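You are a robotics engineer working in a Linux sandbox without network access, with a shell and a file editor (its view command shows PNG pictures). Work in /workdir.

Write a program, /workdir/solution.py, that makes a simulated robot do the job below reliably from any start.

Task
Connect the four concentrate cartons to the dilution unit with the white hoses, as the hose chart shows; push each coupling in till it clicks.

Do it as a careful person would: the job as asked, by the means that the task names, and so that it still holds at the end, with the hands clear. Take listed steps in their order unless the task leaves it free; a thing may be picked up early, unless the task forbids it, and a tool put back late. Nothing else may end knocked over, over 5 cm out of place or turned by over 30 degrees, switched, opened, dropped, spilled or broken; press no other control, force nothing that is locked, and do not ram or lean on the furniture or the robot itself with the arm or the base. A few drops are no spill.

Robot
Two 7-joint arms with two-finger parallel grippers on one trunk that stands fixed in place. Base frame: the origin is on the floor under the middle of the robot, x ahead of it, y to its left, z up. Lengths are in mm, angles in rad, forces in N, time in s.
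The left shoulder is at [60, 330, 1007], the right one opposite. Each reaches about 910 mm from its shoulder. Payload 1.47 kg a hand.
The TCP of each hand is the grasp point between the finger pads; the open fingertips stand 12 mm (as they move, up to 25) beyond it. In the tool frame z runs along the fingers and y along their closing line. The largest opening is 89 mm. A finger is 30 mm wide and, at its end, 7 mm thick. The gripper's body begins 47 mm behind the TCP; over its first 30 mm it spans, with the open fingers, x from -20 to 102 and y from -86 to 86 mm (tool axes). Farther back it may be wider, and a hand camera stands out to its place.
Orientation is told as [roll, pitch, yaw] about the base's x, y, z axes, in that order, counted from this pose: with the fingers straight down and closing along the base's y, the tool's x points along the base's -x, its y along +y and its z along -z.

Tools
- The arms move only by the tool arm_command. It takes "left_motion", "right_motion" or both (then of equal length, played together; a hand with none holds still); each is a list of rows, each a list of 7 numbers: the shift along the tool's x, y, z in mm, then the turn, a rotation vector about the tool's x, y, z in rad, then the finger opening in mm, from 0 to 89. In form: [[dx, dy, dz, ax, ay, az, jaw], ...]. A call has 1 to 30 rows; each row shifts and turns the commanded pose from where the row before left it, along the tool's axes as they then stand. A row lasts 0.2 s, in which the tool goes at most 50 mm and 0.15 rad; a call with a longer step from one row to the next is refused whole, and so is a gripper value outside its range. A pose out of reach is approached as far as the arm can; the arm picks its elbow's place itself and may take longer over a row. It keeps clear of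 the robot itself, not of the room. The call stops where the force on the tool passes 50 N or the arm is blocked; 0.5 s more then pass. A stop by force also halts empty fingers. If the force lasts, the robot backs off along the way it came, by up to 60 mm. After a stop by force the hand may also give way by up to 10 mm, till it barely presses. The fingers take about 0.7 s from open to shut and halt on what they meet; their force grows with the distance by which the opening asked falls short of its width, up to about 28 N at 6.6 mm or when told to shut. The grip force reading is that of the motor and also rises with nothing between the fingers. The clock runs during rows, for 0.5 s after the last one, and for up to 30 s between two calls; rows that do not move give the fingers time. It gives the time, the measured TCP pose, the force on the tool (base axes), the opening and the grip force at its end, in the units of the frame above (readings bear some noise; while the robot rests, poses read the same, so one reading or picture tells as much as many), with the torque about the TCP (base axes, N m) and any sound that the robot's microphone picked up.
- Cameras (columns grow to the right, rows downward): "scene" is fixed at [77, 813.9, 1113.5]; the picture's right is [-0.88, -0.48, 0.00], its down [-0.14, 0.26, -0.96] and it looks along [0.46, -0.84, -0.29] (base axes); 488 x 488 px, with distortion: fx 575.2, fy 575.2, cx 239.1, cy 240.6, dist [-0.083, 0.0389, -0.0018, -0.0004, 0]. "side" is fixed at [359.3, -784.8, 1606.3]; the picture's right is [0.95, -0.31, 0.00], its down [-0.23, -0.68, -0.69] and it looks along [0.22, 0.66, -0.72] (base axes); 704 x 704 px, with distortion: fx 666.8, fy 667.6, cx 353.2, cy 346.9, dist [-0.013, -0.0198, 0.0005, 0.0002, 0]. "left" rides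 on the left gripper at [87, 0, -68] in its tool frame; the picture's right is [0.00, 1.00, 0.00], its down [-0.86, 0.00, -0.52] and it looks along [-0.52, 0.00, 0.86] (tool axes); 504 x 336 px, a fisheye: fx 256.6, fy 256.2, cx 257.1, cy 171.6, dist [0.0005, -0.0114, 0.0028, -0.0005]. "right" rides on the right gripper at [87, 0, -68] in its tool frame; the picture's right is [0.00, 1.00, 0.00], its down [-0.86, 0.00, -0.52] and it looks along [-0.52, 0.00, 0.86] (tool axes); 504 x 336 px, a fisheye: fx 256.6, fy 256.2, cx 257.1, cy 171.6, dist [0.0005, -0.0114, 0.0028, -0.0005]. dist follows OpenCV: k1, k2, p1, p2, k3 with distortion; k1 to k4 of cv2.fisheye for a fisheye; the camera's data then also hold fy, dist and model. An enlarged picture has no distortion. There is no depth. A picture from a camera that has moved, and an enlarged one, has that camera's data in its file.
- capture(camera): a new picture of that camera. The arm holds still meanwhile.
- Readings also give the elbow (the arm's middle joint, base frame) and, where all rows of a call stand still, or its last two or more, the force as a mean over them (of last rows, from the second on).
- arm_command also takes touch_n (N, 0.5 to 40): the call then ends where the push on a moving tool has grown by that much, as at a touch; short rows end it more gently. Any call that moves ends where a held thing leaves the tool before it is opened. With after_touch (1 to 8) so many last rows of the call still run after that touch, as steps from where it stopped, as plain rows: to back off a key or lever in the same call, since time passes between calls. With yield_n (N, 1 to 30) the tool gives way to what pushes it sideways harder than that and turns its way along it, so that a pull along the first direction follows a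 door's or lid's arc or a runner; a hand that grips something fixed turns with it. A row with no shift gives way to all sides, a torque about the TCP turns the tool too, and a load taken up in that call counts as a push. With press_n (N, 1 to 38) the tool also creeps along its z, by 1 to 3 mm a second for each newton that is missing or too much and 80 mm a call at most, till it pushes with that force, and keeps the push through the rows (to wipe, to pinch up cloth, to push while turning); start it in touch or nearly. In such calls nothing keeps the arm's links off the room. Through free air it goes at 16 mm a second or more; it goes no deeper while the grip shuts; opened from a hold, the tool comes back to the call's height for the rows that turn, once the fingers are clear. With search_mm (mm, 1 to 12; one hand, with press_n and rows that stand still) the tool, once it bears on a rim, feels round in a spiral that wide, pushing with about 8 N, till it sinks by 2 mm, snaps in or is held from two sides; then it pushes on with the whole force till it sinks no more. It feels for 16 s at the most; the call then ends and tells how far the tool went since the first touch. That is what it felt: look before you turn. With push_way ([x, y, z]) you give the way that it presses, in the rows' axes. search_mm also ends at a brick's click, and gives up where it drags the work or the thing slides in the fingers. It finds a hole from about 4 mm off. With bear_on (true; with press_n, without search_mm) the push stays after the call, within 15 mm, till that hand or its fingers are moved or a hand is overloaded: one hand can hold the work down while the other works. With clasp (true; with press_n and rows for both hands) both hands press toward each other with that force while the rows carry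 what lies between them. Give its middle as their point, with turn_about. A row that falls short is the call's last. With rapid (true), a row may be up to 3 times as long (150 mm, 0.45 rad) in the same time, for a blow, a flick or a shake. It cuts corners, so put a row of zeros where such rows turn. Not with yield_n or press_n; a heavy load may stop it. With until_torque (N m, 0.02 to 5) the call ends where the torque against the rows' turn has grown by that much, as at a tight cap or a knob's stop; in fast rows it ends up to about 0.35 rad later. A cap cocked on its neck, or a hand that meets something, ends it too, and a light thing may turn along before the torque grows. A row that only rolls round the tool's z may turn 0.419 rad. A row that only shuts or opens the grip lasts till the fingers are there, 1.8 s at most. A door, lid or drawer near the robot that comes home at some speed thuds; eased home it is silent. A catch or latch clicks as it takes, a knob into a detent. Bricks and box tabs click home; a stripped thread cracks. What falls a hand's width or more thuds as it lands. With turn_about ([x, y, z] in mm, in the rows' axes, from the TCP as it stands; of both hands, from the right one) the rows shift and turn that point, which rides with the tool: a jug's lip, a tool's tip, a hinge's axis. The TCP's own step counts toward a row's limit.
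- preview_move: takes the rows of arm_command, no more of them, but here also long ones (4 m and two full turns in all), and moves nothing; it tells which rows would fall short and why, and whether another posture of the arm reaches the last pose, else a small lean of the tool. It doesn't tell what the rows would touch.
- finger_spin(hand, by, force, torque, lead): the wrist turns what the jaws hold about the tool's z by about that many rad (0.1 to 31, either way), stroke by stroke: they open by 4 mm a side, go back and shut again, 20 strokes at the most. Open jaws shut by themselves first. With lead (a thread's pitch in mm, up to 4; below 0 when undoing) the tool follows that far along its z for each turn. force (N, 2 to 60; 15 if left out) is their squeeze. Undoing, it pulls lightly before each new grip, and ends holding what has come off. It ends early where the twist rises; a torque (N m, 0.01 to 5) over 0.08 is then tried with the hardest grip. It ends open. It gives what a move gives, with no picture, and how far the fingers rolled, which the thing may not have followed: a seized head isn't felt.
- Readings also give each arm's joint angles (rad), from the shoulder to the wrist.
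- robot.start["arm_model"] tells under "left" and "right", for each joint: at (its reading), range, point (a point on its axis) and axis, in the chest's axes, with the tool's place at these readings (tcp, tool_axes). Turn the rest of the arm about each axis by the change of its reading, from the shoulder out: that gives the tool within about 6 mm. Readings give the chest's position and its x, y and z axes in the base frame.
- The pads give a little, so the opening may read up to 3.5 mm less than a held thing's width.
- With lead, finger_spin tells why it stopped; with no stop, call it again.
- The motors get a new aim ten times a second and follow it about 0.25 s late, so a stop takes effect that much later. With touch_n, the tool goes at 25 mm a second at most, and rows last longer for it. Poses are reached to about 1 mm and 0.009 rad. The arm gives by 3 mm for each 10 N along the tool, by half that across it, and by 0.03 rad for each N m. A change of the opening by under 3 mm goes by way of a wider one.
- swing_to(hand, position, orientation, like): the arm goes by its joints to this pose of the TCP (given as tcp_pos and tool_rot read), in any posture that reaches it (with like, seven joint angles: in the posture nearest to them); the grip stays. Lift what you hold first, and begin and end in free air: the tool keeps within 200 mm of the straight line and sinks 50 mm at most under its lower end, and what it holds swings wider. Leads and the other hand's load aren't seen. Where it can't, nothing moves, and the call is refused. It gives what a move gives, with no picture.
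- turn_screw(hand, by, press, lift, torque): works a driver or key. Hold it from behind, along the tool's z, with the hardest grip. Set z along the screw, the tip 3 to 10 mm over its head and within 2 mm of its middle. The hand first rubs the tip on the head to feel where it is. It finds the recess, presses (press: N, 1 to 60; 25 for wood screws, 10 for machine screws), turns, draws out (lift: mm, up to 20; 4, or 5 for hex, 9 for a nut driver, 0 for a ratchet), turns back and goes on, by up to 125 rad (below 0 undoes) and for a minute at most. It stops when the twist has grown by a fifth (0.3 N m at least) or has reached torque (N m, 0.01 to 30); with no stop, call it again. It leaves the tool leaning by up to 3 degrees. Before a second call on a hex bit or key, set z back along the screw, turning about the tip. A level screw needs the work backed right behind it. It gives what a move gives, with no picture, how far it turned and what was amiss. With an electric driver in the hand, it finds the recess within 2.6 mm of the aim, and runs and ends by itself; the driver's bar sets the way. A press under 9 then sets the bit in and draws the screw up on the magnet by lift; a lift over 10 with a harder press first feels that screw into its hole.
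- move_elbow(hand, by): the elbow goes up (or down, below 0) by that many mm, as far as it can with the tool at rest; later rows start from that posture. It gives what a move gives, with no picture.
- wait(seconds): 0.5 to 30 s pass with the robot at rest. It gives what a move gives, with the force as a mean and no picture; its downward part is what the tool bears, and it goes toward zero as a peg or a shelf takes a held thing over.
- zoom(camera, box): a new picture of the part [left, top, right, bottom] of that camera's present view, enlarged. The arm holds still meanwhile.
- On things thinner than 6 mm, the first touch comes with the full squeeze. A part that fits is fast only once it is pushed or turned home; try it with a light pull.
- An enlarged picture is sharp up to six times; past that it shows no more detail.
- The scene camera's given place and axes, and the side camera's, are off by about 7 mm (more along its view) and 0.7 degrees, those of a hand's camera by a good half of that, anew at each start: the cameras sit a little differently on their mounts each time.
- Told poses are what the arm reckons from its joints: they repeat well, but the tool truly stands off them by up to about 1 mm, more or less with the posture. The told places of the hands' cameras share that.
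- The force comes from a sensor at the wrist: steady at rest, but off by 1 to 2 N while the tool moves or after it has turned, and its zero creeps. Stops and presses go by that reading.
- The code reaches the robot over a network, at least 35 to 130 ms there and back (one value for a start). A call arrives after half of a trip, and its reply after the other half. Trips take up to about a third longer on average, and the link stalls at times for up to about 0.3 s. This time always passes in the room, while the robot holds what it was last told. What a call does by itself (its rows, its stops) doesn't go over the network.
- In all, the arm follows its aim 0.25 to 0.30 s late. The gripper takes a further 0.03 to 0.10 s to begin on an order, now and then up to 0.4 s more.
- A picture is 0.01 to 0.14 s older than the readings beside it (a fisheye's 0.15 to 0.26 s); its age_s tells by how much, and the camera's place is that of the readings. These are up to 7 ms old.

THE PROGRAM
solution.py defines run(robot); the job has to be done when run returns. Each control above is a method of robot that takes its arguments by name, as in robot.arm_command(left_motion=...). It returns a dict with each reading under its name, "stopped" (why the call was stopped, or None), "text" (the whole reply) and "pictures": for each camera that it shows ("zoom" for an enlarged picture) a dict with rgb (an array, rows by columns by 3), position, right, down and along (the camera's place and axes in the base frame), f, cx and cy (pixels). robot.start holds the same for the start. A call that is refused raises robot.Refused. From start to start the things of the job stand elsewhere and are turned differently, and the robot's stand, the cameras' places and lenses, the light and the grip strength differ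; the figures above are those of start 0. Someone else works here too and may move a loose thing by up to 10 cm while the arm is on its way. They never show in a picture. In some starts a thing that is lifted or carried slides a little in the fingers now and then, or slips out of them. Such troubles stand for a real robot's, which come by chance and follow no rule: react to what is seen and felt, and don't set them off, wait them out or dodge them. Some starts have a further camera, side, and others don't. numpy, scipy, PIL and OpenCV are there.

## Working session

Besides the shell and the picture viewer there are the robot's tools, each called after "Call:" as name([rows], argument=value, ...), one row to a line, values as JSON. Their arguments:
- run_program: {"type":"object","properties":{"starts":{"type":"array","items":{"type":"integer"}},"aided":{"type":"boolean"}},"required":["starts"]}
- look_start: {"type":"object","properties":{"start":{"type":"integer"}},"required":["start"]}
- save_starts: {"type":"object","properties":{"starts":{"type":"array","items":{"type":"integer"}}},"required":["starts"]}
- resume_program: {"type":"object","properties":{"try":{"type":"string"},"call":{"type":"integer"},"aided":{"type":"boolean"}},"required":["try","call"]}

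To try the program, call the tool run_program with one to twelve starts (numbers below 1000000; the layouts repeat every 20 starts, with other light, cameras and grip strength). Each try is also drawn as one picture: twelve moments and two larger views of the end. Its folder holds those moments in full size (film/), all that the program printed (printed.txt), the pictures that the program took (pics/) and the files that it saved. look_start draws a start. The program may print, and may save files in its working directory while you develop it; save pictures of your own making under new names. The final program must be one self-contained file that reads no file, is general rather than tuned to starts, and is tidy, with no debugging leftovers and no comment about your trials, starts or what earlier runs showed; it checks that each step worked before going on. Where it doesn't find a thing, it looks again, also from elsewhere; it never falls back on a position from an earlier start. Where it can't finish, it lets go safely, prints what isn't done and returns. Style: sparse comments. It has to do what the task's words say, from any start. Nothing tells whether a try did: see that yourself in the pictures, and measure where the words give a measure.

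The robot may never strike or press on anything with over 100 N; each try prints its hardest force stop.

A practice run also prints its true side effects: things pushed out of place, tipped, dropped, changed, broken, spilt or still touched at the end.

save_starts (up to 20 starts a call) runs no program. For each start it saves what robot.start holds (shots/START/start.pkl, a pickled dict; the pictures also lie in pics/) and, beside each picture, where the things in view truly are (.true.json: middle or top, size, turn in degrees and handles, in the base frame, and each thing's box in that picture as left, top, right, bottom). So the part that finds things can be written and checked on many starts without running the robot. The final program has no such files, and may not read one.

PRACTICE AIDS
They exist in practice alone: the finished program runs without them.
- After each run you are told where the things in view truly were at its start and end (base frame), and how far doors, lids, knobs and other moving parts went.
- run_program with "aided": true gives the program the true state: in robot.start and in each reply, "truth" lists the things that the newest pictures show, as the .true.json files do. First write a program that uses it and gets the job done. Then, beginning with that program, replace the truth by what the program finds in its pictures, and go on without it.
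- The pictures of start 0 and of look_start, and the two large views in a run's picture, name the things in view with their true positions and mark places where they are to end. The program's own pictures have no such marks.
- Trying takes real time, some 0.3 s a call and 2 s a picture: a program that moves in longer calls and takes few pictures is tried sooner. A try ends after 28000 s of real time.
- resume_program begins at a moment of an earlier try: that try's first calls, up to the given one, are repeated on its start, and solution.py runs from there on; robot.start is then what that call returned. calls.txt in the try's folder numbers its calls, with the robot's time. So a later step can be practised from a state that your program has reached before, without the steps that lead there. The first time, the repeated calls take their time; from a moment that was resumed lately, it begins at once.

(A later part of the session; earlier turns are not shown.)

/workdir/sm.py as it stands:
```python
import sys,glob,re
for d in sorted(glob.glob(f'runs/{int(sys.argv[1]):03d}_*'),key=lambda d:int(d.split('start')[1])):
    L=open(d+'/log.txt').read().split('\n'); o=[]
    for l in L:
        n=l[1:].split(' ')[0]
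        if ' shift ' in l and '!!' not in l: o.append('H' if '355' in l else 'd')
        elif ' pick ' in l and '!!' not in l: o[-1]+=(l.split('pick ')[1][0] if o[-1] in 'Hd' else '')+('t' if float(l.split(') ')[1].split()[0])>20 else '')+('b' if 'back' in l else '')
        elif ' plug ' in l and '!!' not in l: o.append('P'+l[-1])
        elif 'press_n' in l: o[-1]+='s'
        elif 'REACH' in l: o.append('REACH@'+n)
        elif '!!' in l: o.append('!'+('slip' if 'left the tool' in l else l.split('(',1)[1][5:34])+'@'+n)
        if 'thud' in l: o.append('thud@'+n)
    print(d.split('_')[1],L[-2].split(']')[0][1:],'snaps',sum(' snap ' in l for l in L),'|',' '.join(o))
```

Call:
run_program(starts=[3,5,7,10,12,17,18])

```text
start 3: the program ran to its end; ended at 1188 s after 1553 calls; force stops 0; side effects: none; picture: runs/015_start3/film.png
truly, at the start (base frame, mm): white suction hose middle [399.0, 427.0, 734.0]; orange hose coupling middle [520.0, 419.0, 737.0], turned -103.0 degrees; orange hose coupling middle [512.0, 381.0, 737.0], turned -103.0 degrees; white suction hose middle [456.0, 295.0, 735.0]; orange hose coupling middle [571.0, 337.0, 737.0], turned -78.0 degrees; orange hose coupling middle [575.0, 305.0, 737.0], turned -75.0 degrees; white suction hose middle [454.0, 245.0, 736.0]; orange hose coupling middle [572.0, 250.0, 738.0], turned -97.0 degrees; orange hose coupling middle [574.0, 227.0, 737.0], turned -90.0 degrees; white suction hose middle [469.0, 175.0, 734.0]; orange hose coupling middle [590.0, 187.0, 737.0], turned -94.0 degrees; orange hose coupling middle [587.0, 148.0, 737.0], turned -94.0 degrees; blue spray button middle [670.0, 200.0, 837.0], slid to -0.0 (shut 0.0, open 5.0); blue spray head middle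 [670.0, 200.0, 805.0], turned 0.0 degrees; yellow concentrate carton middle [700.0, 6.0, 813.0], turned -90.0 degrees; dilution unit middle [700.0, -160.0, 834.0], turned -90.0 degrees
truly, at the end (base frame, mm): white suction hose middle [399.0, 427.0, 734.0]; orange hose coupling middle [520.0, 419.0, 737.0], turned -103.0 degrees; orange hose coupling middle [512.0, 381.0, 737.0], turned -103.0 degrees; white suction hose middle [475.0, 15.0, 738.0]; orange hose coupling middle [478.0, 133.0, 738.0], turned -176.0 degrees; orange hose coupling middle [505.0, 129.0, 739.0], turned 158.0 degrees; white suction hose middle [435.0, -64.0, 735.0]; orange hose coupling middle [515.0, 55.0, 738.0], turned -50.0 degrees; orange hose coupling middle [569.0, -117.0, 738.0], turned -96.0 degrees; white suction hose middle [535.0, -331.0, 762.0]; orange hose coupling middle [643.0, -239.0, 786.0], turned -89.0 degrees; orange hose coupling middle [643.0, -422.0, 785.0], turned -91.0 degrees; white spray button middle [662.0, -605.0, 839.0], slid to -0.0 (shut 0.0, open 5.0); white spray head middle [662.0, -605.0, 807.0], turned 70.0 degrees
truly, parts that move: blue spray button slides from 0 (shut) to 5 (open) mm: -0 at the start, -0 to -0 on the way, -0 at the end; white spray button slides from 0 (shut) to 5 (open) mm: -0 at the start, -0 to -0 on the way, -0 at the end; dip tube of the white head turns from -32 (shut) to 32 (open) degrees: -0.1 at the start, -0.1 to -0.1 on the way, -0.1 at the end; dip tube of the blue head turns from -32 (shut) to 32 (open) degrees: -0.1 at the start, -0.1 to -0.1 on the way, -0.1 at the end
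Giving up: a hose could not be connected
plugged 2

start 5: the program ran to its end; ended at 923 s after 681 calls; force stops 0; side effects: none; picture: runs/015_start5/film.png
truly, at the start (base frame, mm): white suction hose middle [520.0, 278.0, 734.0]; orange hose coupling middle [641.0, 274.0, 737.0], turned -101.0 degrees; orange hose coupling middle [634.0, 236.0, 737.0], turned -101.0 degrees; white suction hose middle [520.0, 159.0, 738.0]; orange hose coupling middle [634.0, 196.0, 738.0], turned -79.0 degrees; orange hose coupling middle [635.0, 188.0, 753.0], turned -68.0 degrees; white suction hose middle [593.0, 154.0, 734.0]; orange hose coupling middle [717.0, 153.0, 737.0], turned -99.0 degrees; orange hose coupling middle [704.0, 113.0, 737.0], turned -96.0 degrees; white suction hose middle [493.0, 29.0, 734.0]; orange hose coupling middle [614.0, 42.0, 737.0], turned -93.0 degrees; orange hose coupling middle [612.0, 3.0, 737.0], turned -93.0 degrees; blue spray button middle [720.0, 50.0, 837.0], slid to -0.0 (shut 0.0, open 5.0); blue spray head middle [720.0, 50.0, 805.0], turned 0.0 degrees; sponge middle [740.0, 220.0, 746.0]; blue-topped spray bottle middle [720.0, 50.0, 776.0], turned 0.0 degrees
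truly, at the end (base frame, mm): white suction hose middle [586.0, -241.0, 765.0]; orange hose coupling middle [694.0, -145.0, 786.0], turned -89.0 degrees; orange hose coupling middle [694.0, -336.0, 786.0], turned -90.0 degrees; white suction hose middle [570.0, -56.0, 749.0]; orange hose coupling middle [656.0, 34.0, 738.0], turned -56.0 degrees; orange hose coupling middle [694.0, -48.0, 786.0], turned -89.0 degrees; white suction hose middle [594.0, -356.0, 766.0]; orange hose coupling middle [694.0, -233.0, 786.0], turned -88.0 degrees; orange hose coupling middle [694.0, -476.0, 786.0], turned -91.0 degrees; white suction hose middle [586.0, -480.0, 761.0]; orange hose coupling middle [694.0, -389.0, 786.0], turned -89.0 degrees; orange hose coupling middle [694.0, -572.0, 786.0], turned -91.0 degrees
truly, parts that move: blue spray button slides from 0 (shut) to 5 (open) mm: -0 at the start, -0 to -0 on the way, -0 at the end; dip tube of the blue head turns from -32 (shut) to 32 (open) degrees: -0.1 at the start, -0.1 to -0.1 on the way, -0.1 at the end; dip tube of the white head turns from -32 (shut) to 32 (open) degrees: -0.1 at the start, -0.1 to -0.1 on the way, -0.1 at the end; white spray button slides from 0 (shut) to 5 (open) mm: -0 at the start, -0 to -0 on the way, -0 at the end
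Giving up: a hose could not be connected
plugged 7

start 7: the program ran to its end; ended at 574 s after 405 calls; force stops 0; side effects: none; picture: runs/015_start7/film.png
truly, at the start (base frame, mm): white suction hose middle [447.0, 280.0, 733.0]; orange hose coupling middle [569.0, 276.0, 737.0], turned -101.0 degrees; orange hose coupling middle [561.0, 238.0, 737.0], turned -101.0 degrees; white suction hose middle [644.0, 135.0, 735.0]; orange hose coupling middle [744.0, 142.0, 737.0], turned -65.0 degrees; orange hose coupling middle [761.0, 107.0, 737.0], turned -65.0 degrees; white suction hose middle [529.0, 89.0, 734.0]; orange hose coupling middle [646.0, 118.0, 737.0], turned -86.0 degrees; orange hose coupling middle [650.0, 79.0, 737.0], turned -85.0 degrees; white suction hose middle [438.0, 35.0, 733.0]; orange hose coupling middle [560.0, 40.0, 737.0], turned -97.0 degrees; orange hose coupling middle [555.0, 1.0, 737.0], turned -97.0 degrees
truly, at the end (base frame, mm): white suction hose middle [591.0, -166.0, 768.0]; orange hose coupling middle [693.0, -48.0, 785.0], turned -89.0 degrees; orange hose coupling middle [694.0, -284.0, 786.0], turned -91.0 degrees; white suction hose middle [590.0, -227.0, 766.0]; orange hose coupling middle [693.0, -145.0, 786.0], turned -88.0 degrees; orange hose coupling middle [694.0, -336.0, 786.0], turned -90.0 degrees; white suction hose middle [594.0, -356.0, 765.0]; orange hose coupling middle [693.0, -233.0, 786.0], turned -88.0 degrees; orange hose coupling middle [693.0, -476.0, 786.0], turned -91.0 degrees; white suction hose middle [585.0, -480.0, 760.0]; orange hose coupling middle [693.0, -388.0, 785.0], turned -89.0 degrees; orange hose coupling middle [694.0, -571.0, 786.0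], turned -92.0 degrees
truly, parts that move: blue spray button slides from 0 (shut) to 5 (open) mm: -0 at the start, -0 to -0 on the way, -0 at the end; dip tube of the white head turns from -32 (shut) to 32 (open) degrees: -0.1 at the start, -0.1 to -0.1 on the way, -0.1 at the end; white spray button slides from 0 (shut) to 5 (open) mm: -0 at the start, -0 to -0 on the way, -0 at the end; dip tube of the blue head turns from -32 (shut) to 32 (open) degrees: -0.1 at the start, -0.1 to -0.1 on the way, -0.1 at the end
plugged 8

start 10: the program ran to its end; ended at 464 s after 318 calls; force stops 0; side effects: none; picture: runs/015_start10/film.png
truly, at the start (base frame, mm): white suction hose middle [387.0, 310.0, 734.0]; orange hose coupling middle [508.0, 317.0, 737.0], turned -95.0 degrees; orange hose coupling middle [504.0, 278.0, 737.0], turned -95.0 degrees; white suction hose middle [494.0, 165.0, 734.0]; orange hose coupling middle [611.0, 198.0, 737.0], turned -83.0 degrees; orange hose coupling middle [615.0, 159.0, 737.0], turned -83.0 degrees; white suction hose middle [364.0, 131.0, 735.0]; orange hose coupling middle [483.0, 166.0, 738.0], turned -80.0 degrees; orange hose coupling middle [483.0, 123.0, 737.0], turned -82.0 degrees; white suction hose middle [442.0, 87.0, 734.0]; orange hose coupling middle [560.0, 123.0, 737.0], turned -92.0 degrees; orange hose coupling middle [559.0, 84.0, 737.0], turned -92.0 degrees; red concentrate carton middle [611.0, -25.0, 813.0], turned -89.0 degrees; yellow concentrate carton middle [612.0, -121.0, 813.0], turned -89.0 degrees; blue spray button middle [620.0, 100.0, 837.0], slid to -0.0 (shut 0.0, open 5.0); blue spray head middle [620.0, 100.0, 805.0], turned 0.0 degrees
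truly, at the end (base frame, mm): white suction hose middle [453.0, -145.0, 767.0]; orange hose coupling middle [553.0, -25.0, 785.0], turned -89.0 degrees; orange hose coupling middle [556.0, -261.0, 785.0], turned -90.0 degrees; white suction hose middle [449.0, -219.0, 762.0]; orange hose coupling middle [555.0, -122.0, 786.0], turned -89.0 degrees; orange hose coupling middle [557.0, -313.0, 785.0], turned -90.0 degrees; white suction hose middle [458.0, -334.0, 764.0]; orange hose coupling middle [556.0, -210.0, 786.0], turned -87.0 degrees; orange hose coupling middle [559.0, -453.0, 786.0], turned -91.0 degrees; white suction hose middle [453.0, -468.0, 760.0]; orange hose coupling middle [558.0, -366.0, 785.0], turned -88.0 degrees; orange hose coupling middle [561.0, -549.0, 786.0], turned -90.0 degrees; green concentrate carton middle [617.0, -453.0, 813.0], turned -89.0 degrees; blue concentrate carton middle [619.0, -549.0, 813.0], turned -89.0 degrees; dilution unit middle [615.0, -287.0, 834.0], turned -89.0 degrees; white spray button middle [612.0, -705.0, 839.0], slid to -0.0 (shut 0.0, open 5.0)
truly, parts that move: blue spray button slides from 0 (shut) to 5 (open) mm: -0 at the start, -0 to -0 on the way, -0 at the end; white spray button slides from 0 (shut) to 5 (open) mm: -0 at the start, -0 to -0 on the way, -0 at the end; dip tube of the blue head turns from -32 (shut) to 32 (open) degrees: -0.1 at the start, -0.1 to -0.1 on the way, -0.1 at the end; dip tube of the white head turns from -32 (shut) to 32 (open) degrees: -0.1 at the start, -0.1 to -0.1 on the way, -0.1 at the end
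plugged 8

start 12: the program ran to its end; ended at 540 s after 377 calls; force stops 0; side effects: none; picture: runs/015_start12/film.png
truly, at the start (base frame, mm): white suction hose middle [495.0, 388.0, 734.0]; orange hose coupling middle [616.0, 377.0, 737.0], turned -104.0 degrees; orange hose coupling middle [606.0, 339.0, 737.0], turned -104.0 degrees; white suction hose middle [429.0, 229.0, 734.0]; orange hose coupling middle [535.0, 287.0, 737.0], turned -73.0 degrees; orange hose coupling middle [549.0, 248.0, 738.0], turned -71.0 degrees; white suction hose middle [525.0, 217.0, 735.0]; orange hose coupling middle [645.0, 224.0, 737.0], turned -96.0 degrees; orange hose coupling middle [645.0, 201.0, 738.0], turned -90.0 degrees; white suction hose middle [531.0, 32.0, 734.0]; orange hose coupling middle [620.0, 115.0, 737.0], turned -56.0 degrees; orange hose coupling middle [642.0, 83.0, 737.0], turned -56.0 degrees
truly, at the end (base frame, mm): white suction hose middle [591.0, -67.0, 768.0]; orange hose coupling middle [693.0, 52.0, 785.0], turned -89.0 degrees; orange hose coupling middle [693.0, -184.0, 786.0], turned -90.0 degrees; white suction hose middle [585.0, -141.0, 762.0]; orange hose coupling middle [693.0, -44.0, 785.0], turned -89.0 degrees; orange hose coupling middle [692.0, -236.0, 785.0], turned -90.0 degrees; white suction hose middle [593.0, -256.0, 765.0]; orange hose coupling middle [692.0, -133.0, 786.0], turned -88.0 degrees; orange hose coupling middle [693.0, -376.0, 786.0], turned -92.0 degrees; white suction hose middle [585.0, -381.0, 760.0]; orange hose coupling middle [693.0, -289.0, 785.0], turned -89.0 degrees; orange hose coupling middle [693.0, -472.0, 786.0], turned -91.0 degrees
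truly, parts that move: blue spray button slides from 0 (shut) to 5 (open) mm: -0 at the start, -0 to -0 on the way, -0 at the end; dip tube of the white head turns from -32 (shut) to 32 (open) degrees: -0.1 at the start, -0.1 to -0.1 on the way, -0.1 at the end; white spray button slides from 0 (shut) to 5 (open) mm: -0 at the start, -0 to -0 on the way, -0 at the end; dip tube of the blue head turns from -32 (shut) to 32 (open) degrees: -0.1 at the start, -0.1 to -0.1 on the way, -0.1 at the end
plugged 8

start 17: the program ran to its end; ended at 685 s after 606 calls; force stops 0; side effects: none; picture: runs/015_start17/film.png
truly, at the start (base frame, mm): white suction hose middle [354.0, 191.0, 734.0]; orange hose coupling middle [473.0, 214.0, 737.0], turned -88.0 degrees; orange hose coupling middle [474.0, 175.0, 737.0], turned -88.0 degrees; white suction hose middle [351.0, 61.0, 734.0]; orange hose coupling middle [470.0, 87.0, 737.0], turned -87.0 degrees; orange hose coupling middle [472.0, 48.0, 737.0], turned -87.0 degrees; white suction hose middle [484.0, 67.0, 736.0]; orange hose coupling middle [600.0, 98.0, 738.0], turned -82.0 degrees; orange hose coupling middle [605.0, 59.0, 738.0], turned -82.0 degrees; white suction hose middle [408.0, -33.0, 734.0]; orange hose coupling middle [528.0, -17.0, 737.0], turned -92.0 degrees; orange hose coupling middle [527.0, -56.0, 737.0], turned -92.0 degrees; blue spray button middle [620.0, 0.0, 837.0], slid to -0.0 (shut 0.0, open 5.0); blue spray head middle [620.0, 0.0, 805.0], turned 0.0 degrees; sponge middle [640.0, 170.0, 746.0]; blue-topped spray bottle middle [620.0, 0.0, 776.0], turned 0.0 degrees
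truly, at the end (base frame, mm): white suction hose middle [491.0, -217.0, 768.0]; orange hose coupling middle [593.0, -98.0, 785.0], turned -89.0 degrees; orange hose coupling middle [592.0, -333.0, 785.0], turned -91.0 degrees; white suction hose middle [509.0, -405.0, 771.0]; orange hose coupling middle [593.0, -525.0, 786.0], turned -92.0 degrees; orange hose coupling middle [593.0, -283.0, 786.0], turned -87.0 degrees; white suction hose middle [483.0, -289.0, 762.0]; orange hose coupling middle [592.0, -194.0, 785.0], turned -89.0 degrees; orange hose coupling middle [593.0, -385.0, 785.0], turned -91.0 degrees; white suction hose middle [484.0, -531.0, 760.0]; orange hose coupling middle [592.0, -438.0, 785.0], turned -89.0 degrees; orange hose coupling middle [593.0, -622.0, 785.0], turned -91.0 degrees; green concentrate carton middle [651.0, -526.0, 813.0], turned -90.0 degrees; dilution unit middle [651.0, -360.0, 834.0], turned -90.0 degrees
truly, parts that move: blue spray button slides from 0 (shut) to 5 (open) mm: -0 at the start, -0 to -0 on the way, -0 at the end; dip tube of the blue head turns from -32 (shut) to 32 (open) degrees: -0.1 at the start, -0.1 to -0.1 on the way, -0.1 at the end; dip tube of the white head turns from -32 (shut) to 32 (open) degrees: -0.1 at the start, -0.1 to -0.1 on the way, -0.1 at the end; white spray button slides from 0 (shut) to 5 (open) mm: -0 at the start, -0 to -0 on the way, -0 at the end
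plugged 8

start 18: the program ran to its end; ended at 396 s after 267 calls; force stops 0; side effects: none; picture: runs/015_start18/film.png
truly, at the start (base frame, mm): white suction hose middle [473.0, 261.0, 734.0]; orange hose coupling middle [594.0, 264.0, 737.0], turned -98.0 degrees; orange hose coupling middle [589.0, 225.0, 737.0], turned -98.0 degrees; white suction hose middle [455.0, 172.0, 734.0]; orange hose coupling middle [576.0, 187.0, 737.0], turned -92.0 degrees; orange hose coupling middle [575.0, 148.0, 737.0], turned -92.0 degrees; white suction hose middle [400.0, 99.0, 748.0]; orange hose coupling middle [513.0, 136.0, 738.0], turned -80.0 degrees; orange hose coupling middle [520.0, 108.0, 739.0], turned -67.0 degrees; white suction hose middle [463.0, 55.0, 734.0]; orange hose coupling middle [582.0, 26.0, 737.0], turned -111.0 degrees; orange hose coupling middle [564.0, -8.0, 737.0], turned -111.0 degrees; blue spray button middle [670.0, 50.0, 837.0], slid to -0.0 (shut 0.0, open 5.0); blue spray head middle [670.0, 50.0, 805.0], turned 0.0 degrees; sponge middle [690.0, 220.0, 746.0]; blue-topped spray bottle middle [670.0, 50.0, 776.0], turned 0.0 degrees
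truly, at the end (base frame, mm): white suction hose middle [527.0, -196.0, 767.0]; orange hose coupling middle [624.0, -74.0, 785.0], turned -87.0 degrees; orange hose coupling middle [633.0, -310.0, 785.0], turned -89.0 degrees; white suction hose middle [524.0, -271.0, 762.0]; orange hose coupling middle [628.0, -170.0, 785.0], turned -87.0 degrees; orange hose coupling middle [635.0, -362.0, 786.0], turned -89.0 degrees; white suction hose middle [536.0, -385.0, 764.0]; orange hose coupling middle [631.0, -259.0, 785.0], turned -86.0 degrees; orange hose coupling middle [640.0, -502.0, 786.0], turned -89.0 degrees; white suction hose middle [532.0, -511.0, 760.0]; orange hose coupling middle [637.0, -414.0, 785.0], turned -87.0 degrees; orange hose coupling middle [643.0, -598.0, 786.0], turned -88.0 degrees
truly, parts that move: blue spray button slides from 0 (shut) to 5 (open) mm: -0 at the start, -0 to -0 on the way, -0 at the end; white spray button slides from 0 (shut) to 5 (open) mm: -0 at the start, -0 to -0 on the way, -0 at the end; dip tube of the blue head turns from -32 (shut) to 32 (open) degrees: -0.1 at the start, -0.1 to -0.1 on the way, -0.1 at the end
plugged 8
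```

```bash
cd /workdir && python sm.py 15; cat src/f_job.py
```

```text
start3 1553 1188s snaps 2 | REACH@27 dr P5s P7s Hlt Hr Hlb !fingers did not get down to t@174 REACH@177 Hlb !fingers did not get down to t@214 REACH@217 Hlb !fingers did not get down to t@276 REACH@279 H !and can take hold of the hose@367 REACH@368 Hlb !fingers did not get down to t@405 REACH@408 H !and can take hold of the hose@495 REACH@496 H !and can take hold of the hose@582 REACH@583 H !and can take hold of the hose@670 REACH@671 H !and can take hold of the hose@758 REACH@759 H !and can take hold of the hose@846 REACH@847 H !and can take hold of the hose@934 REACH@935 H !and can take hold of the hose@1023 REACH@1024 H !and can take hold of the hose@1111 REACH@1112 H !and can take hold of the hose@1199 REACH@1200 H !and can take hold of the hose@1287 REACH@1288 H !and can take hold of the hose@1375 REACH@1376 H !and can take hold of the hose@1463 REACH@1464 H !and can take hold of the hose@1551
start5 681 923s snaps 7 | REACH@26 dr drt dr P5s P7s Hlt dr P2s P6s Hlt dr P1s P4s dr REACH@365 REACH@366 REACH@367 !right hand fell short of its @367 dr REACH@377 !fingers did not get down to t@381 REACH@383 dl !fingers did not get down to t@399 drt !fingers did not get down to t@414 dl !fingers did not get down to t@431 dlt !fingers did not get down to t@446 drt !fingers did not get down to t@459 dlt !fingers did not get down to t@475 dl !fingers did not get down to t@490 drt REACH@502 REACH@503 REACH@504 !right hand fell short of its @504 drt drt dr P0 !slip@575 P0s drt !hose's free end does not show@632 !hose's free end does not show@648 !hose's free end does not show@664 !hose's free end does not show@680
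start7 405 574s snaps 8 | REACH@27 dr drt dr P5 P7s dr P2 P6s drt dr dl dr P1 drt P4s dl P0 P3
start10 318 464s snaps 8 | drt P5 P7 Hrt P2 P6 drt drt P1s drt drt P4 dl P0 P3
start12 377 540s snaps 8 | dr dl dr P5 P7 Hlt dr P2 P6s dr P1 P4 !slip@275 drt P4s dl P0 P3
start17 606 685s snaps 8 | REACH@27 dr drb d !and can take hold of the hose@184 d !and can take hold of the hose@252 drt drt P5 P7 REACH@353 Hrt !fingers did not get down to t@363 Hrt drt dr P2 P6s drt P1 drt drt P4 dr P0s P3
start18 267 396s snaps 8 | REACH@28 Hr P5 P7 dr P2 P6 dr P1 P4 dlt P0 P3
# ---------------------------------------------------------------- the job

WAIT_OUT, WAIT_ASIDE = 85.0, 42.0
DRAG_LIFT, FREE_LIFT, HOVER = 14.0, 355.0, 75.0
# Where the camera hand stands for a survey: out from the board, to the side, over the table.
SURVEY_STANDS = ((205, 0, 420), (170, 140, 260), (170, -140, 260), (130, 0, 200))


def corners(middle, half):
    return middle + half * np.array([[-1, -1, 0], [-1, 1, 0], [1, -1, 0], [1, 1, 0]])


def touches(coupling, other):
    """Whether the hose of `coupling` meets the coupling `other` or its leg."""
    hose = np.concatenate([outline(end)[:, :2] for end in (coupling, coupling.mate) if end])
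    return cKDTree(hose).query(outline(other)[:, :2])[0].min() < 5


class Job:
    """Lays one hose after the other before its left socket, then plugs in its two ends."""

    def __init__(self, robot):
        self.arms = Arms(robot)
        self.mishaps = (Trouble, robot.Refused)
        self.board = None
        self.pairs = []
        self.plugged = set()
        self.focus = None
        self.others = []
        self.waiting = None
        self.missed = []

    def left_of(self, coupling):
        return self.board.local(coupling.middle)[1]

    # Getting the bearings

    def search_board(self):
        self.arms.use("right")
        for y, yaw, lean in ((-230, 0, 0.5), (-230, 0, 0.2), (0, 0.3, 0.5), (-400, -0.4, 0.5), (50, 0.8, 0.4)):
            self.arms.move((np.array([360.0, y, 1080.0]), leaning(yaw, lean)), jaw=OPEN)
            self.board = find_board(self.arms.look())
            if self.board:
                return
        raise Trouble("the sockets are nowhere to be seen")

    def look_from(self, out, left, height, yaw, lean):
        pose = self.board.place(out, left, height), leaning(self.board.yaw + yaw, lean)
        self.arms.move(pose, jaw=OPEN, within=np.inf)
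        if height > 300:
            self.arms.straighten()
        return self.arms.look()

    def calibrate(self, left, yaw, trust):
        """Finds the working hand's camera mount and colour cast from views of the sockets."""
        arms, sightings = self.arms, []
        for out, aside, height, turn, lean in ((130, 70, 140, -0.5, 0.4), (85, 0, 130, 0, 0.2),
                                               (130, -70, 140, 0.5, 0.4), (210, 0, 320, 0, 0.65)):
            view = self.look_from(out, left + aside, height, yaw + turn, lean)
            sightings.append((view.picture, spot_rings(view, self.board, 22)))
        if sum(len(rings) >= 3 for _, rings in sightings) < 3:
            raise Trouble("too few sockets show to measure the board")
        arms.mount[arms.hand], board, error = fit_mount(sightings, self.board, trust)
        if error > 1.5:
            raise Trouble("the views of the board disagree")
        picture, rings = max(sightings[:3], key=lambda sighting: len(sighting[1]))
        arms.gain[arms.hand] = white_gain(View(picture, arms.mount[arms.hand]), board, rings)
        return board

    def touch_table(self):
        arms, board = self.arms, self.board
        arms.move((board.place(110, 60, FINGER_REACH + 25), leaning(board.yaw - 0.3, 0)), jaw=20)
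        if not arms.feel(-50 * UP, 3, pace=3):
            raise Trouble("the table is not where it seems")
        board.foot[2] = arms.position[2] - FINGER_REACH
        self.rise()

    def get_bearings(self):
        self.search_board()
        self.touch_table()
        self.board = self.calibrate(60, -0.2, [0, 0, 3, 0])
        for stand in ((210, 0, 320, 0, 0.7), (160, 60, 290, -0.1, 0.8), (200, -60, 380, 0, 0.6)):
            chart = read_chart(self.look_from(*stand), self.board)
            if chart:
                break
        else:
            raise Trouble("the hose chart cannot be read")
        self.pairs = sorted((tuple(sorted(pair)) for pair in chart), reverse=True)
        self.arms.use("left")
        self.calibrate(250, -0.35, [0.5, 0.5, 0.5, 200])

    # Finding hoses and holds

    def survey(self, left, stand=SURVEY_STANDS[0]):
        """The loose couplings, with their legs, on the stretch of table round `left`."""
        arms, board = self.arms, self.board
        out, aside, height = stand
        y = board.place(out, left, 0)[1]
        arms.use("left" if y + aside + (90 if arms.hand == "left" else -90) > 0 else "right")
        whole = self.look_from(out, left + aside + np.clip(y, -300, 300) - y, height, 0, -0.1)
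        region = corners(board.place(155, left, 0), np.array([245, 270, 0]))
        wide = arms.zoom(whole, region)
        places = orange_places(wide, board, region[0], region[-1])
        if not len(places):
            return []
        low, high = places.min(axis=0) - 45, places.max(axis=0) + 45
        near = arms.zoom(whole, corners((low + high) / 2, np.maximum((high - low) / 2, 150)))
        couplings = find_couplings(near, board, low, high)
        trace_hoses(wide, board, couplings, region[0], region[-1])
        return couplings

    def find_loose(self):
        stretches = [self.focus] * (self.focus is not None) + [440, 60, -320]
        for stand, left in itertools.product(SURVEY_STANDS[:3], stretches):
            couplings = self.survey(left, stand)
            if couplings:
                return couplings
        raise Trouble("no loose hose is in sight")

    def grasps(self, ends, couplings):
        """The holds on any of `ends`, the best first."""
        fixed = [plugged_outline(self.board, a, b if b in self.plugged else a)
                 for pair in self.pairs for a, b in (pair, pair[::-1]) if a in self.plugged]
        grasps = []
        for end in ends:
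            discs = fixed + [outline(other) for other in couplings if other is not end]
            grasps += grasps_of(end, np.concatenate([np.zeros((0, 3))] + discs), self.board)
        return sorted(grasps, key=self.drawback)

    def drawback(self, grasp):
        """How much worse than a free hold on the coupling's body a grasp is."""
        misses = sum(np.linalg.norm(grasp.point[:2] - point[:2]) < 25 for point in self.missed)
        return (25 * max(3 - grasp.gaps.min(), 0) + 25 * (not grasp.on_body) + 0.2 * grasp.setback
                + 60 * grasp.backward + 45 * misses)

    def plugging_grasp(self, coupling, couplings):
        """The hold with which the right hand can plug a coupling in as it lies, or None."""
        for grasp in self.grasps([coupling], couplings):
            if grasp.on_body and not grasp.backward and self.drawback(grasp) < 60:
                self.arms.use("right")
                if self.arms.reaches("right", [grasp.approach(self.board.table + z) for z in (HOVER, 0)]):
                    return grasp
        return None

    # Handling

    def rise(self):
        arms = self.arms
        for height, jaw in ((25, arms.jaw), (HOVER + 15, max(arms.jaw, 36))):
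            lift = self.board.table + FINGER_REACH + height - arms.position[2]
            if lift > 0:
                arms.move((arms.position + lift * UP, arms.axes), pace=20, jaw=jaw)

    def aim(self, grasp):
        """Corrects a grasp by a picture from just above it."""
        view = self.arms.look()
        low, high = grasp.point - 45, grasp.point + 45
        if grasp.on_body:
            for seen in find_couplings(view, self.board, low, high):
                if np.linalg.norm(seen.middle - grasp.coupling.middle) < 10 and abs(wrap(seen.yaw - grasp.yaw)) < 0.3:
                    grasp.point, grasp.yaw = seen.along(-grasp.setback), seen.yaw
                    return
        else:
            shifts = np.arange(-6, 6.1, 0.5)[:, None] * leftward(grasp.yaw)
            lines = grasp.point + shifts[:, None] + np.arange(-14, 15, 2)[:, None] * heading(grasp.yaw)
            fits = hose_evidence(view, self.board, low, high)(lines[..., :2].reshape(-1, 2), grasp.yaw)
            fits = ndimage.gaussian_filter1d(fits.reshape(len(shifts), -1).mean(axis=1), 2)
            if fits.max() > 0.5:
                grasp.point = grasp.point + shifts[fits.argmax()]
                return
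        raise Trouble("the hose is not where it was")

    def pick(self, grasp):
        arms, table = self.arms, self.board.table
        self.missed.append(grasp.point)
        arms.move(grasp.approach(table + HOVER), jaw=grasp.opening)
        self.aim(grasp)
        arms.move(grasp.approach(table + 66), grasp.approach(table + 26), pace=15, within=1.0)
        arms.feel(-32 * UP, 3)
        if abs(arms.position[2] - grasp.approach(table)[0][2]) > 3.5:
            raise Trouble("the fingers did not get down to the table")
        arms.move((arms.position + (1.2 if grasp.on_body else 0.6) * UP, arms.axes))
        arms.grip(0)
        if not -3.5 < arms.width - grasp.width < 1.5:
            arms.grip(grasp.opening)
            raise Trouble("the fingers did not close on the part alone")
        self.missed.clear()

    def let_go(self):
        """Lays down whatever is held, in front of the board, and lifts the hand."""
        arms, board = self.arms, self.board
        if arms.holding:
            out, left, height = board.local(arms.position)
            with suppress(Trouble):
                if height > FINGER_REACH + 25:
                    arms.move(*[(board.place(max(out, 75), left, z), arms.axes) for z in (height, FINGER_REACH + 25)],
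                              pace=20)
                arms.feel((FINGER_REACH + 4 - board.local(arms.position)[2]) * UP, 3)
        if arms.jaw == 0:
            arms.grip(arms.width + 14)
        self.rise()

    def carry_path(self, grasp, left, lift, out):
        """Poses that lay a held hose down with its coupling at (`out`, `left`), facing the board."""
        board = self.board
        yaw = board.yaw + (np.copysign(1.2, wrap(grasp.yaw - board.yaw)) if grasp.backward else 0.12)
        now, end = board.local(grasp.point)[1], out + grasp.setback + 60 * grasp.backward
        if grasp.setback > 130:
            stops = [(end, now, DRAG_LIFT)]
        elif lift == DRAG_LIFT:
            stops = [(end + 30, now, lift), (end + 30, left - 12, lift), (end, left, lift)]
        else:
            # The free end hangs well inside the table's edge and is drawn flat as it lands.
            hang = max(out - 40 * (not grasp.coupling.mate), grasp.setback + 10)
            landing = min(left + 70 * bool(grasp.coupling.is_right), max(now, left))
            stops = [(hang, now, lift), (hang, landing, lift), (hang + 45, landing, lift / 2),
                     (end + 30, landing, DRAG_LIFT), (end, left, DRAG_LIFT)]
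        return ([grasp.approach(board.table + min(lift, 40))]
                + [grasp.pose(board.place(*stop[:2], 0), yaw, board.table + stop[2]) for stop in stops])

    def shift(self, options, out=WAIT_OUT):
        """Carries out the first (grasp, left, lift) that a hand reaches, or a part of its way."""
        arms, board = self.arms, self.board
        for grasp, goal, lift in options[:16]:
            now = board.local(grasp.point)[1]
            for hand in HANDS if grasp.point[1] < 220 else HANDS[::-1]:
                arms.use(hand)
                down = [grasp.approach(board.table + z) for z in (HOVER, 0)]
                if not arms.reaches(hand, down):
                    continue
                for left in np.linspace(goal, now, int(abs(goal - now) / 60) + 1, endpoint=False):
                    if arms.reaches(hand, down + self.carry_path(grasp, left, lift, out)):
                        self.pick(grasp)
                        try:
                            arms.move(*self.carry_path(grasp, left, lift, out), pace=30, ease=6)
                        finally:
                            self.focus = board.local(arms.position)[1] + 90
                        self.let_go()
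                        return
        raise Trouble("no hand can take hold of the hose")

    def sight_socket(self, index):
        """Where along the board a socket shows from close by."""
        view = self.arms.look()
        rings = spot_rings(view, self.board, 6, likeness=0.7)
        if index not in rings:
            return SOCKETS[index]
        return self.board.local(view.on_plane(rings[index], self.board.foot, self.board.inward))[1]

    def push_home(self):
        """Pushes the held coupling in, feeling for the hole if need be; True once it is latched."""
        arms, inward = self.arms, self.board.inward
        clicks = arms.clicks
        arms.feel(38 * inward, 17)
        for force, radius in ((18, 7), (25, 11)):
            if arms.clicks == clicks and arms.holding:
                arms.command([np.zeros(6)] * 3, press_n=force, search_mm=radius, push_way=(inward @ arms.axes).tolist())
        return arms.clicks > clicks or (arms.feel(-18 * inward, 4, pace=2) and arms.holding)

    def plug(self, grasp, index):
        """Picks a coupling up, carries it over the plugged ones and pushes it into its socket."""
        arms, board = self.arms, self.board
        self.pick(grasp)
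        axes = leaning(board.yaw, LEAN)
        out, left, height = board.local(arms.position)
        level, front = height - BODY_RADIUS + SOCKET_HEIGHT, STEM_TIP + grasp.setback + 12.5
        aside = SOCKETS[index] + np.copysign(80, left + 40 - SOCKETS[index])
        arms.move((board.place(max(out, front + 30), left, level + 25), arms.axes),
                  (board.place(front + 30, aside, level + 25), axes), pace=22)
        left = self.sight_socket(index)
        arms.move(*[(board.place(front + back, left, level + up), axes) for back, up in ((25, 25), (14, 0), (0, 0))],
                  pace=20, within=0.7)
        if not self.push_home():
            raise Trouble("the coupling did not click")
        self.plugged.add(index)
        arms.grip(28)
        arms.move((arms.position - 8 * board.inward, axes), (board.place(front + 5, left, level + 45), axes), pace=20)

    # Steps of the job

    def lift_for(self, end, couplings, goal):
        """A hose is dragged if it can trail freely behind the held end, else it is lifted clear."""
        if not end.is_right or (self.left_of(end) < goal and self.left_of(end.mate) < goal + 35):
            return FREE_LIFT
        others = [other for other in couplings if other not in (end, end.mate)]
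        hindered = any(touches(end, other) or goal < self.left_of(other) < self.left_of(end) for other in others)
        return FREE_LIFT if hindered else DRAG_LIFT

    def bring_hose(self, couplings, spot):
        """Moves the handiest hose so that its right end lies at `spot`."""
        def cost(grasp):
            end = grasp.coupling
            way = abs(np.mean([self.left_of(part) for part in (end, end.mate) if part]) - spot)
            return self.drawback(grasp) + way + 45 * (not end.is_right) + 40 * (not end.mate)

        lifts = {end: self.lift_for(end, couplings, spot) for end in couplings}
        self.shift([(grasp, spot + 100 * (not grasp.coupling.is_right), lifts[grasp.coupling])
                    for grasp in sorted(self.grasps(couplings, couplings), key=cost)])

    def start_hose(self, index):
        """Plugs in a hose's left end if the hose lies ready and alone, else works toward that."""
        couplings, spot = self.find_loose(), SOCKETS[index] - WAIT_ASIDE
        right = next((end for end in couplings if end.is_right and -25 < self.left_of(end) - spot < 20
                      and 45 < self.board.local(end.middle)[0] < 160 and abs(wrap(end.yaw - self.board.yaw)) < 0.7), None)
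        if not right:
            self.bring_hose(couplings, spot)
            return
        others = [other for other in couplings if other not in (right, right.mate)]
        strays = [other for other in others if touches(right, other) or self.left_of(other) < spot + 110]
        if strays:
            self.shift([(grasp, max(spot + 280, 290), FREE_LIFT) for grasp in self.grasps(strays, couplings)])
        elif grasp := self.plugging_grasp(right.mate, couplings):
            self.waiting, self.others = right.middle, [other.middle for other in others]
            self.plug(grasp, index)
        else:
            self.shift([(grasp, spot + 110, DRAG_LIFT) for grasp in self.grasps([right.mate], couplings)])
        self.focus = spot + 90

    def find_free_end(self, index):
        """The loose end of the hose that is plugged into a socket, and all couplings round it."""
        for stand in SURVEY_STANDS:
            couplings = self.survey(self.board.local(self.waiting)[1] + 20, stand)
            ends = [end for end in couplings if not end.mate
                    and np.linalg.norm(end.middle - self.board.socket(index)) < 0.8 * HOSE_LENGTH
                    and self.left_of(end) < SOCKETS[index] + 70
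                    and all(np.linalg.norm(end.middle - other) > 15 for other in self.others)]
            if ends:
                return min(ends, key=lambda end: np.linalg.norm(end.middle - self.waiting)), couplings
        raise Trouble("the hose's free end does not show")

    def finish_hose(self, first, second):
        """Plugs in the free end of the hose in socket `first`, or moves it to where that can be done."""
        end, couplings = self.find_free_end(first)
        if grasp := self.plugging_grasp(end, couplings):
            self.plug(grasp, second)
        else:
            self.shift([(grasp, SOCKETS[first] - WAIT_ASIDE, DRAG_LIFT) for grasp in self.grasps([end], couplings)], 62)

    def connect(self, first, second):
        for _ in range(20):
            try:
                if first in self.plugged:
                    self.finish_hose(first, second)
                else:
                    self.start_hose(first)
            except self.mishaps as mishap:
                print("Trying again:", mishap)
                self.let_go()
            if second in self.plugged:
                self.focus = min([self.board.local(other)[1] + 170 for other in self.others] + [440])
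                return
        raise Trouble("a hose could not be connected")


def run(robot):
    job = Job(robot)
    try:
        job.get_bearings()
        for first, second in job.pairs:
            job.connect(first, second)
    except job.mishaps as mishap:
        print("Giving up:", mishap)
    with suppress(*job.mishaps):
        if job.board:
            job.let_go()
        job.arms.park()
```

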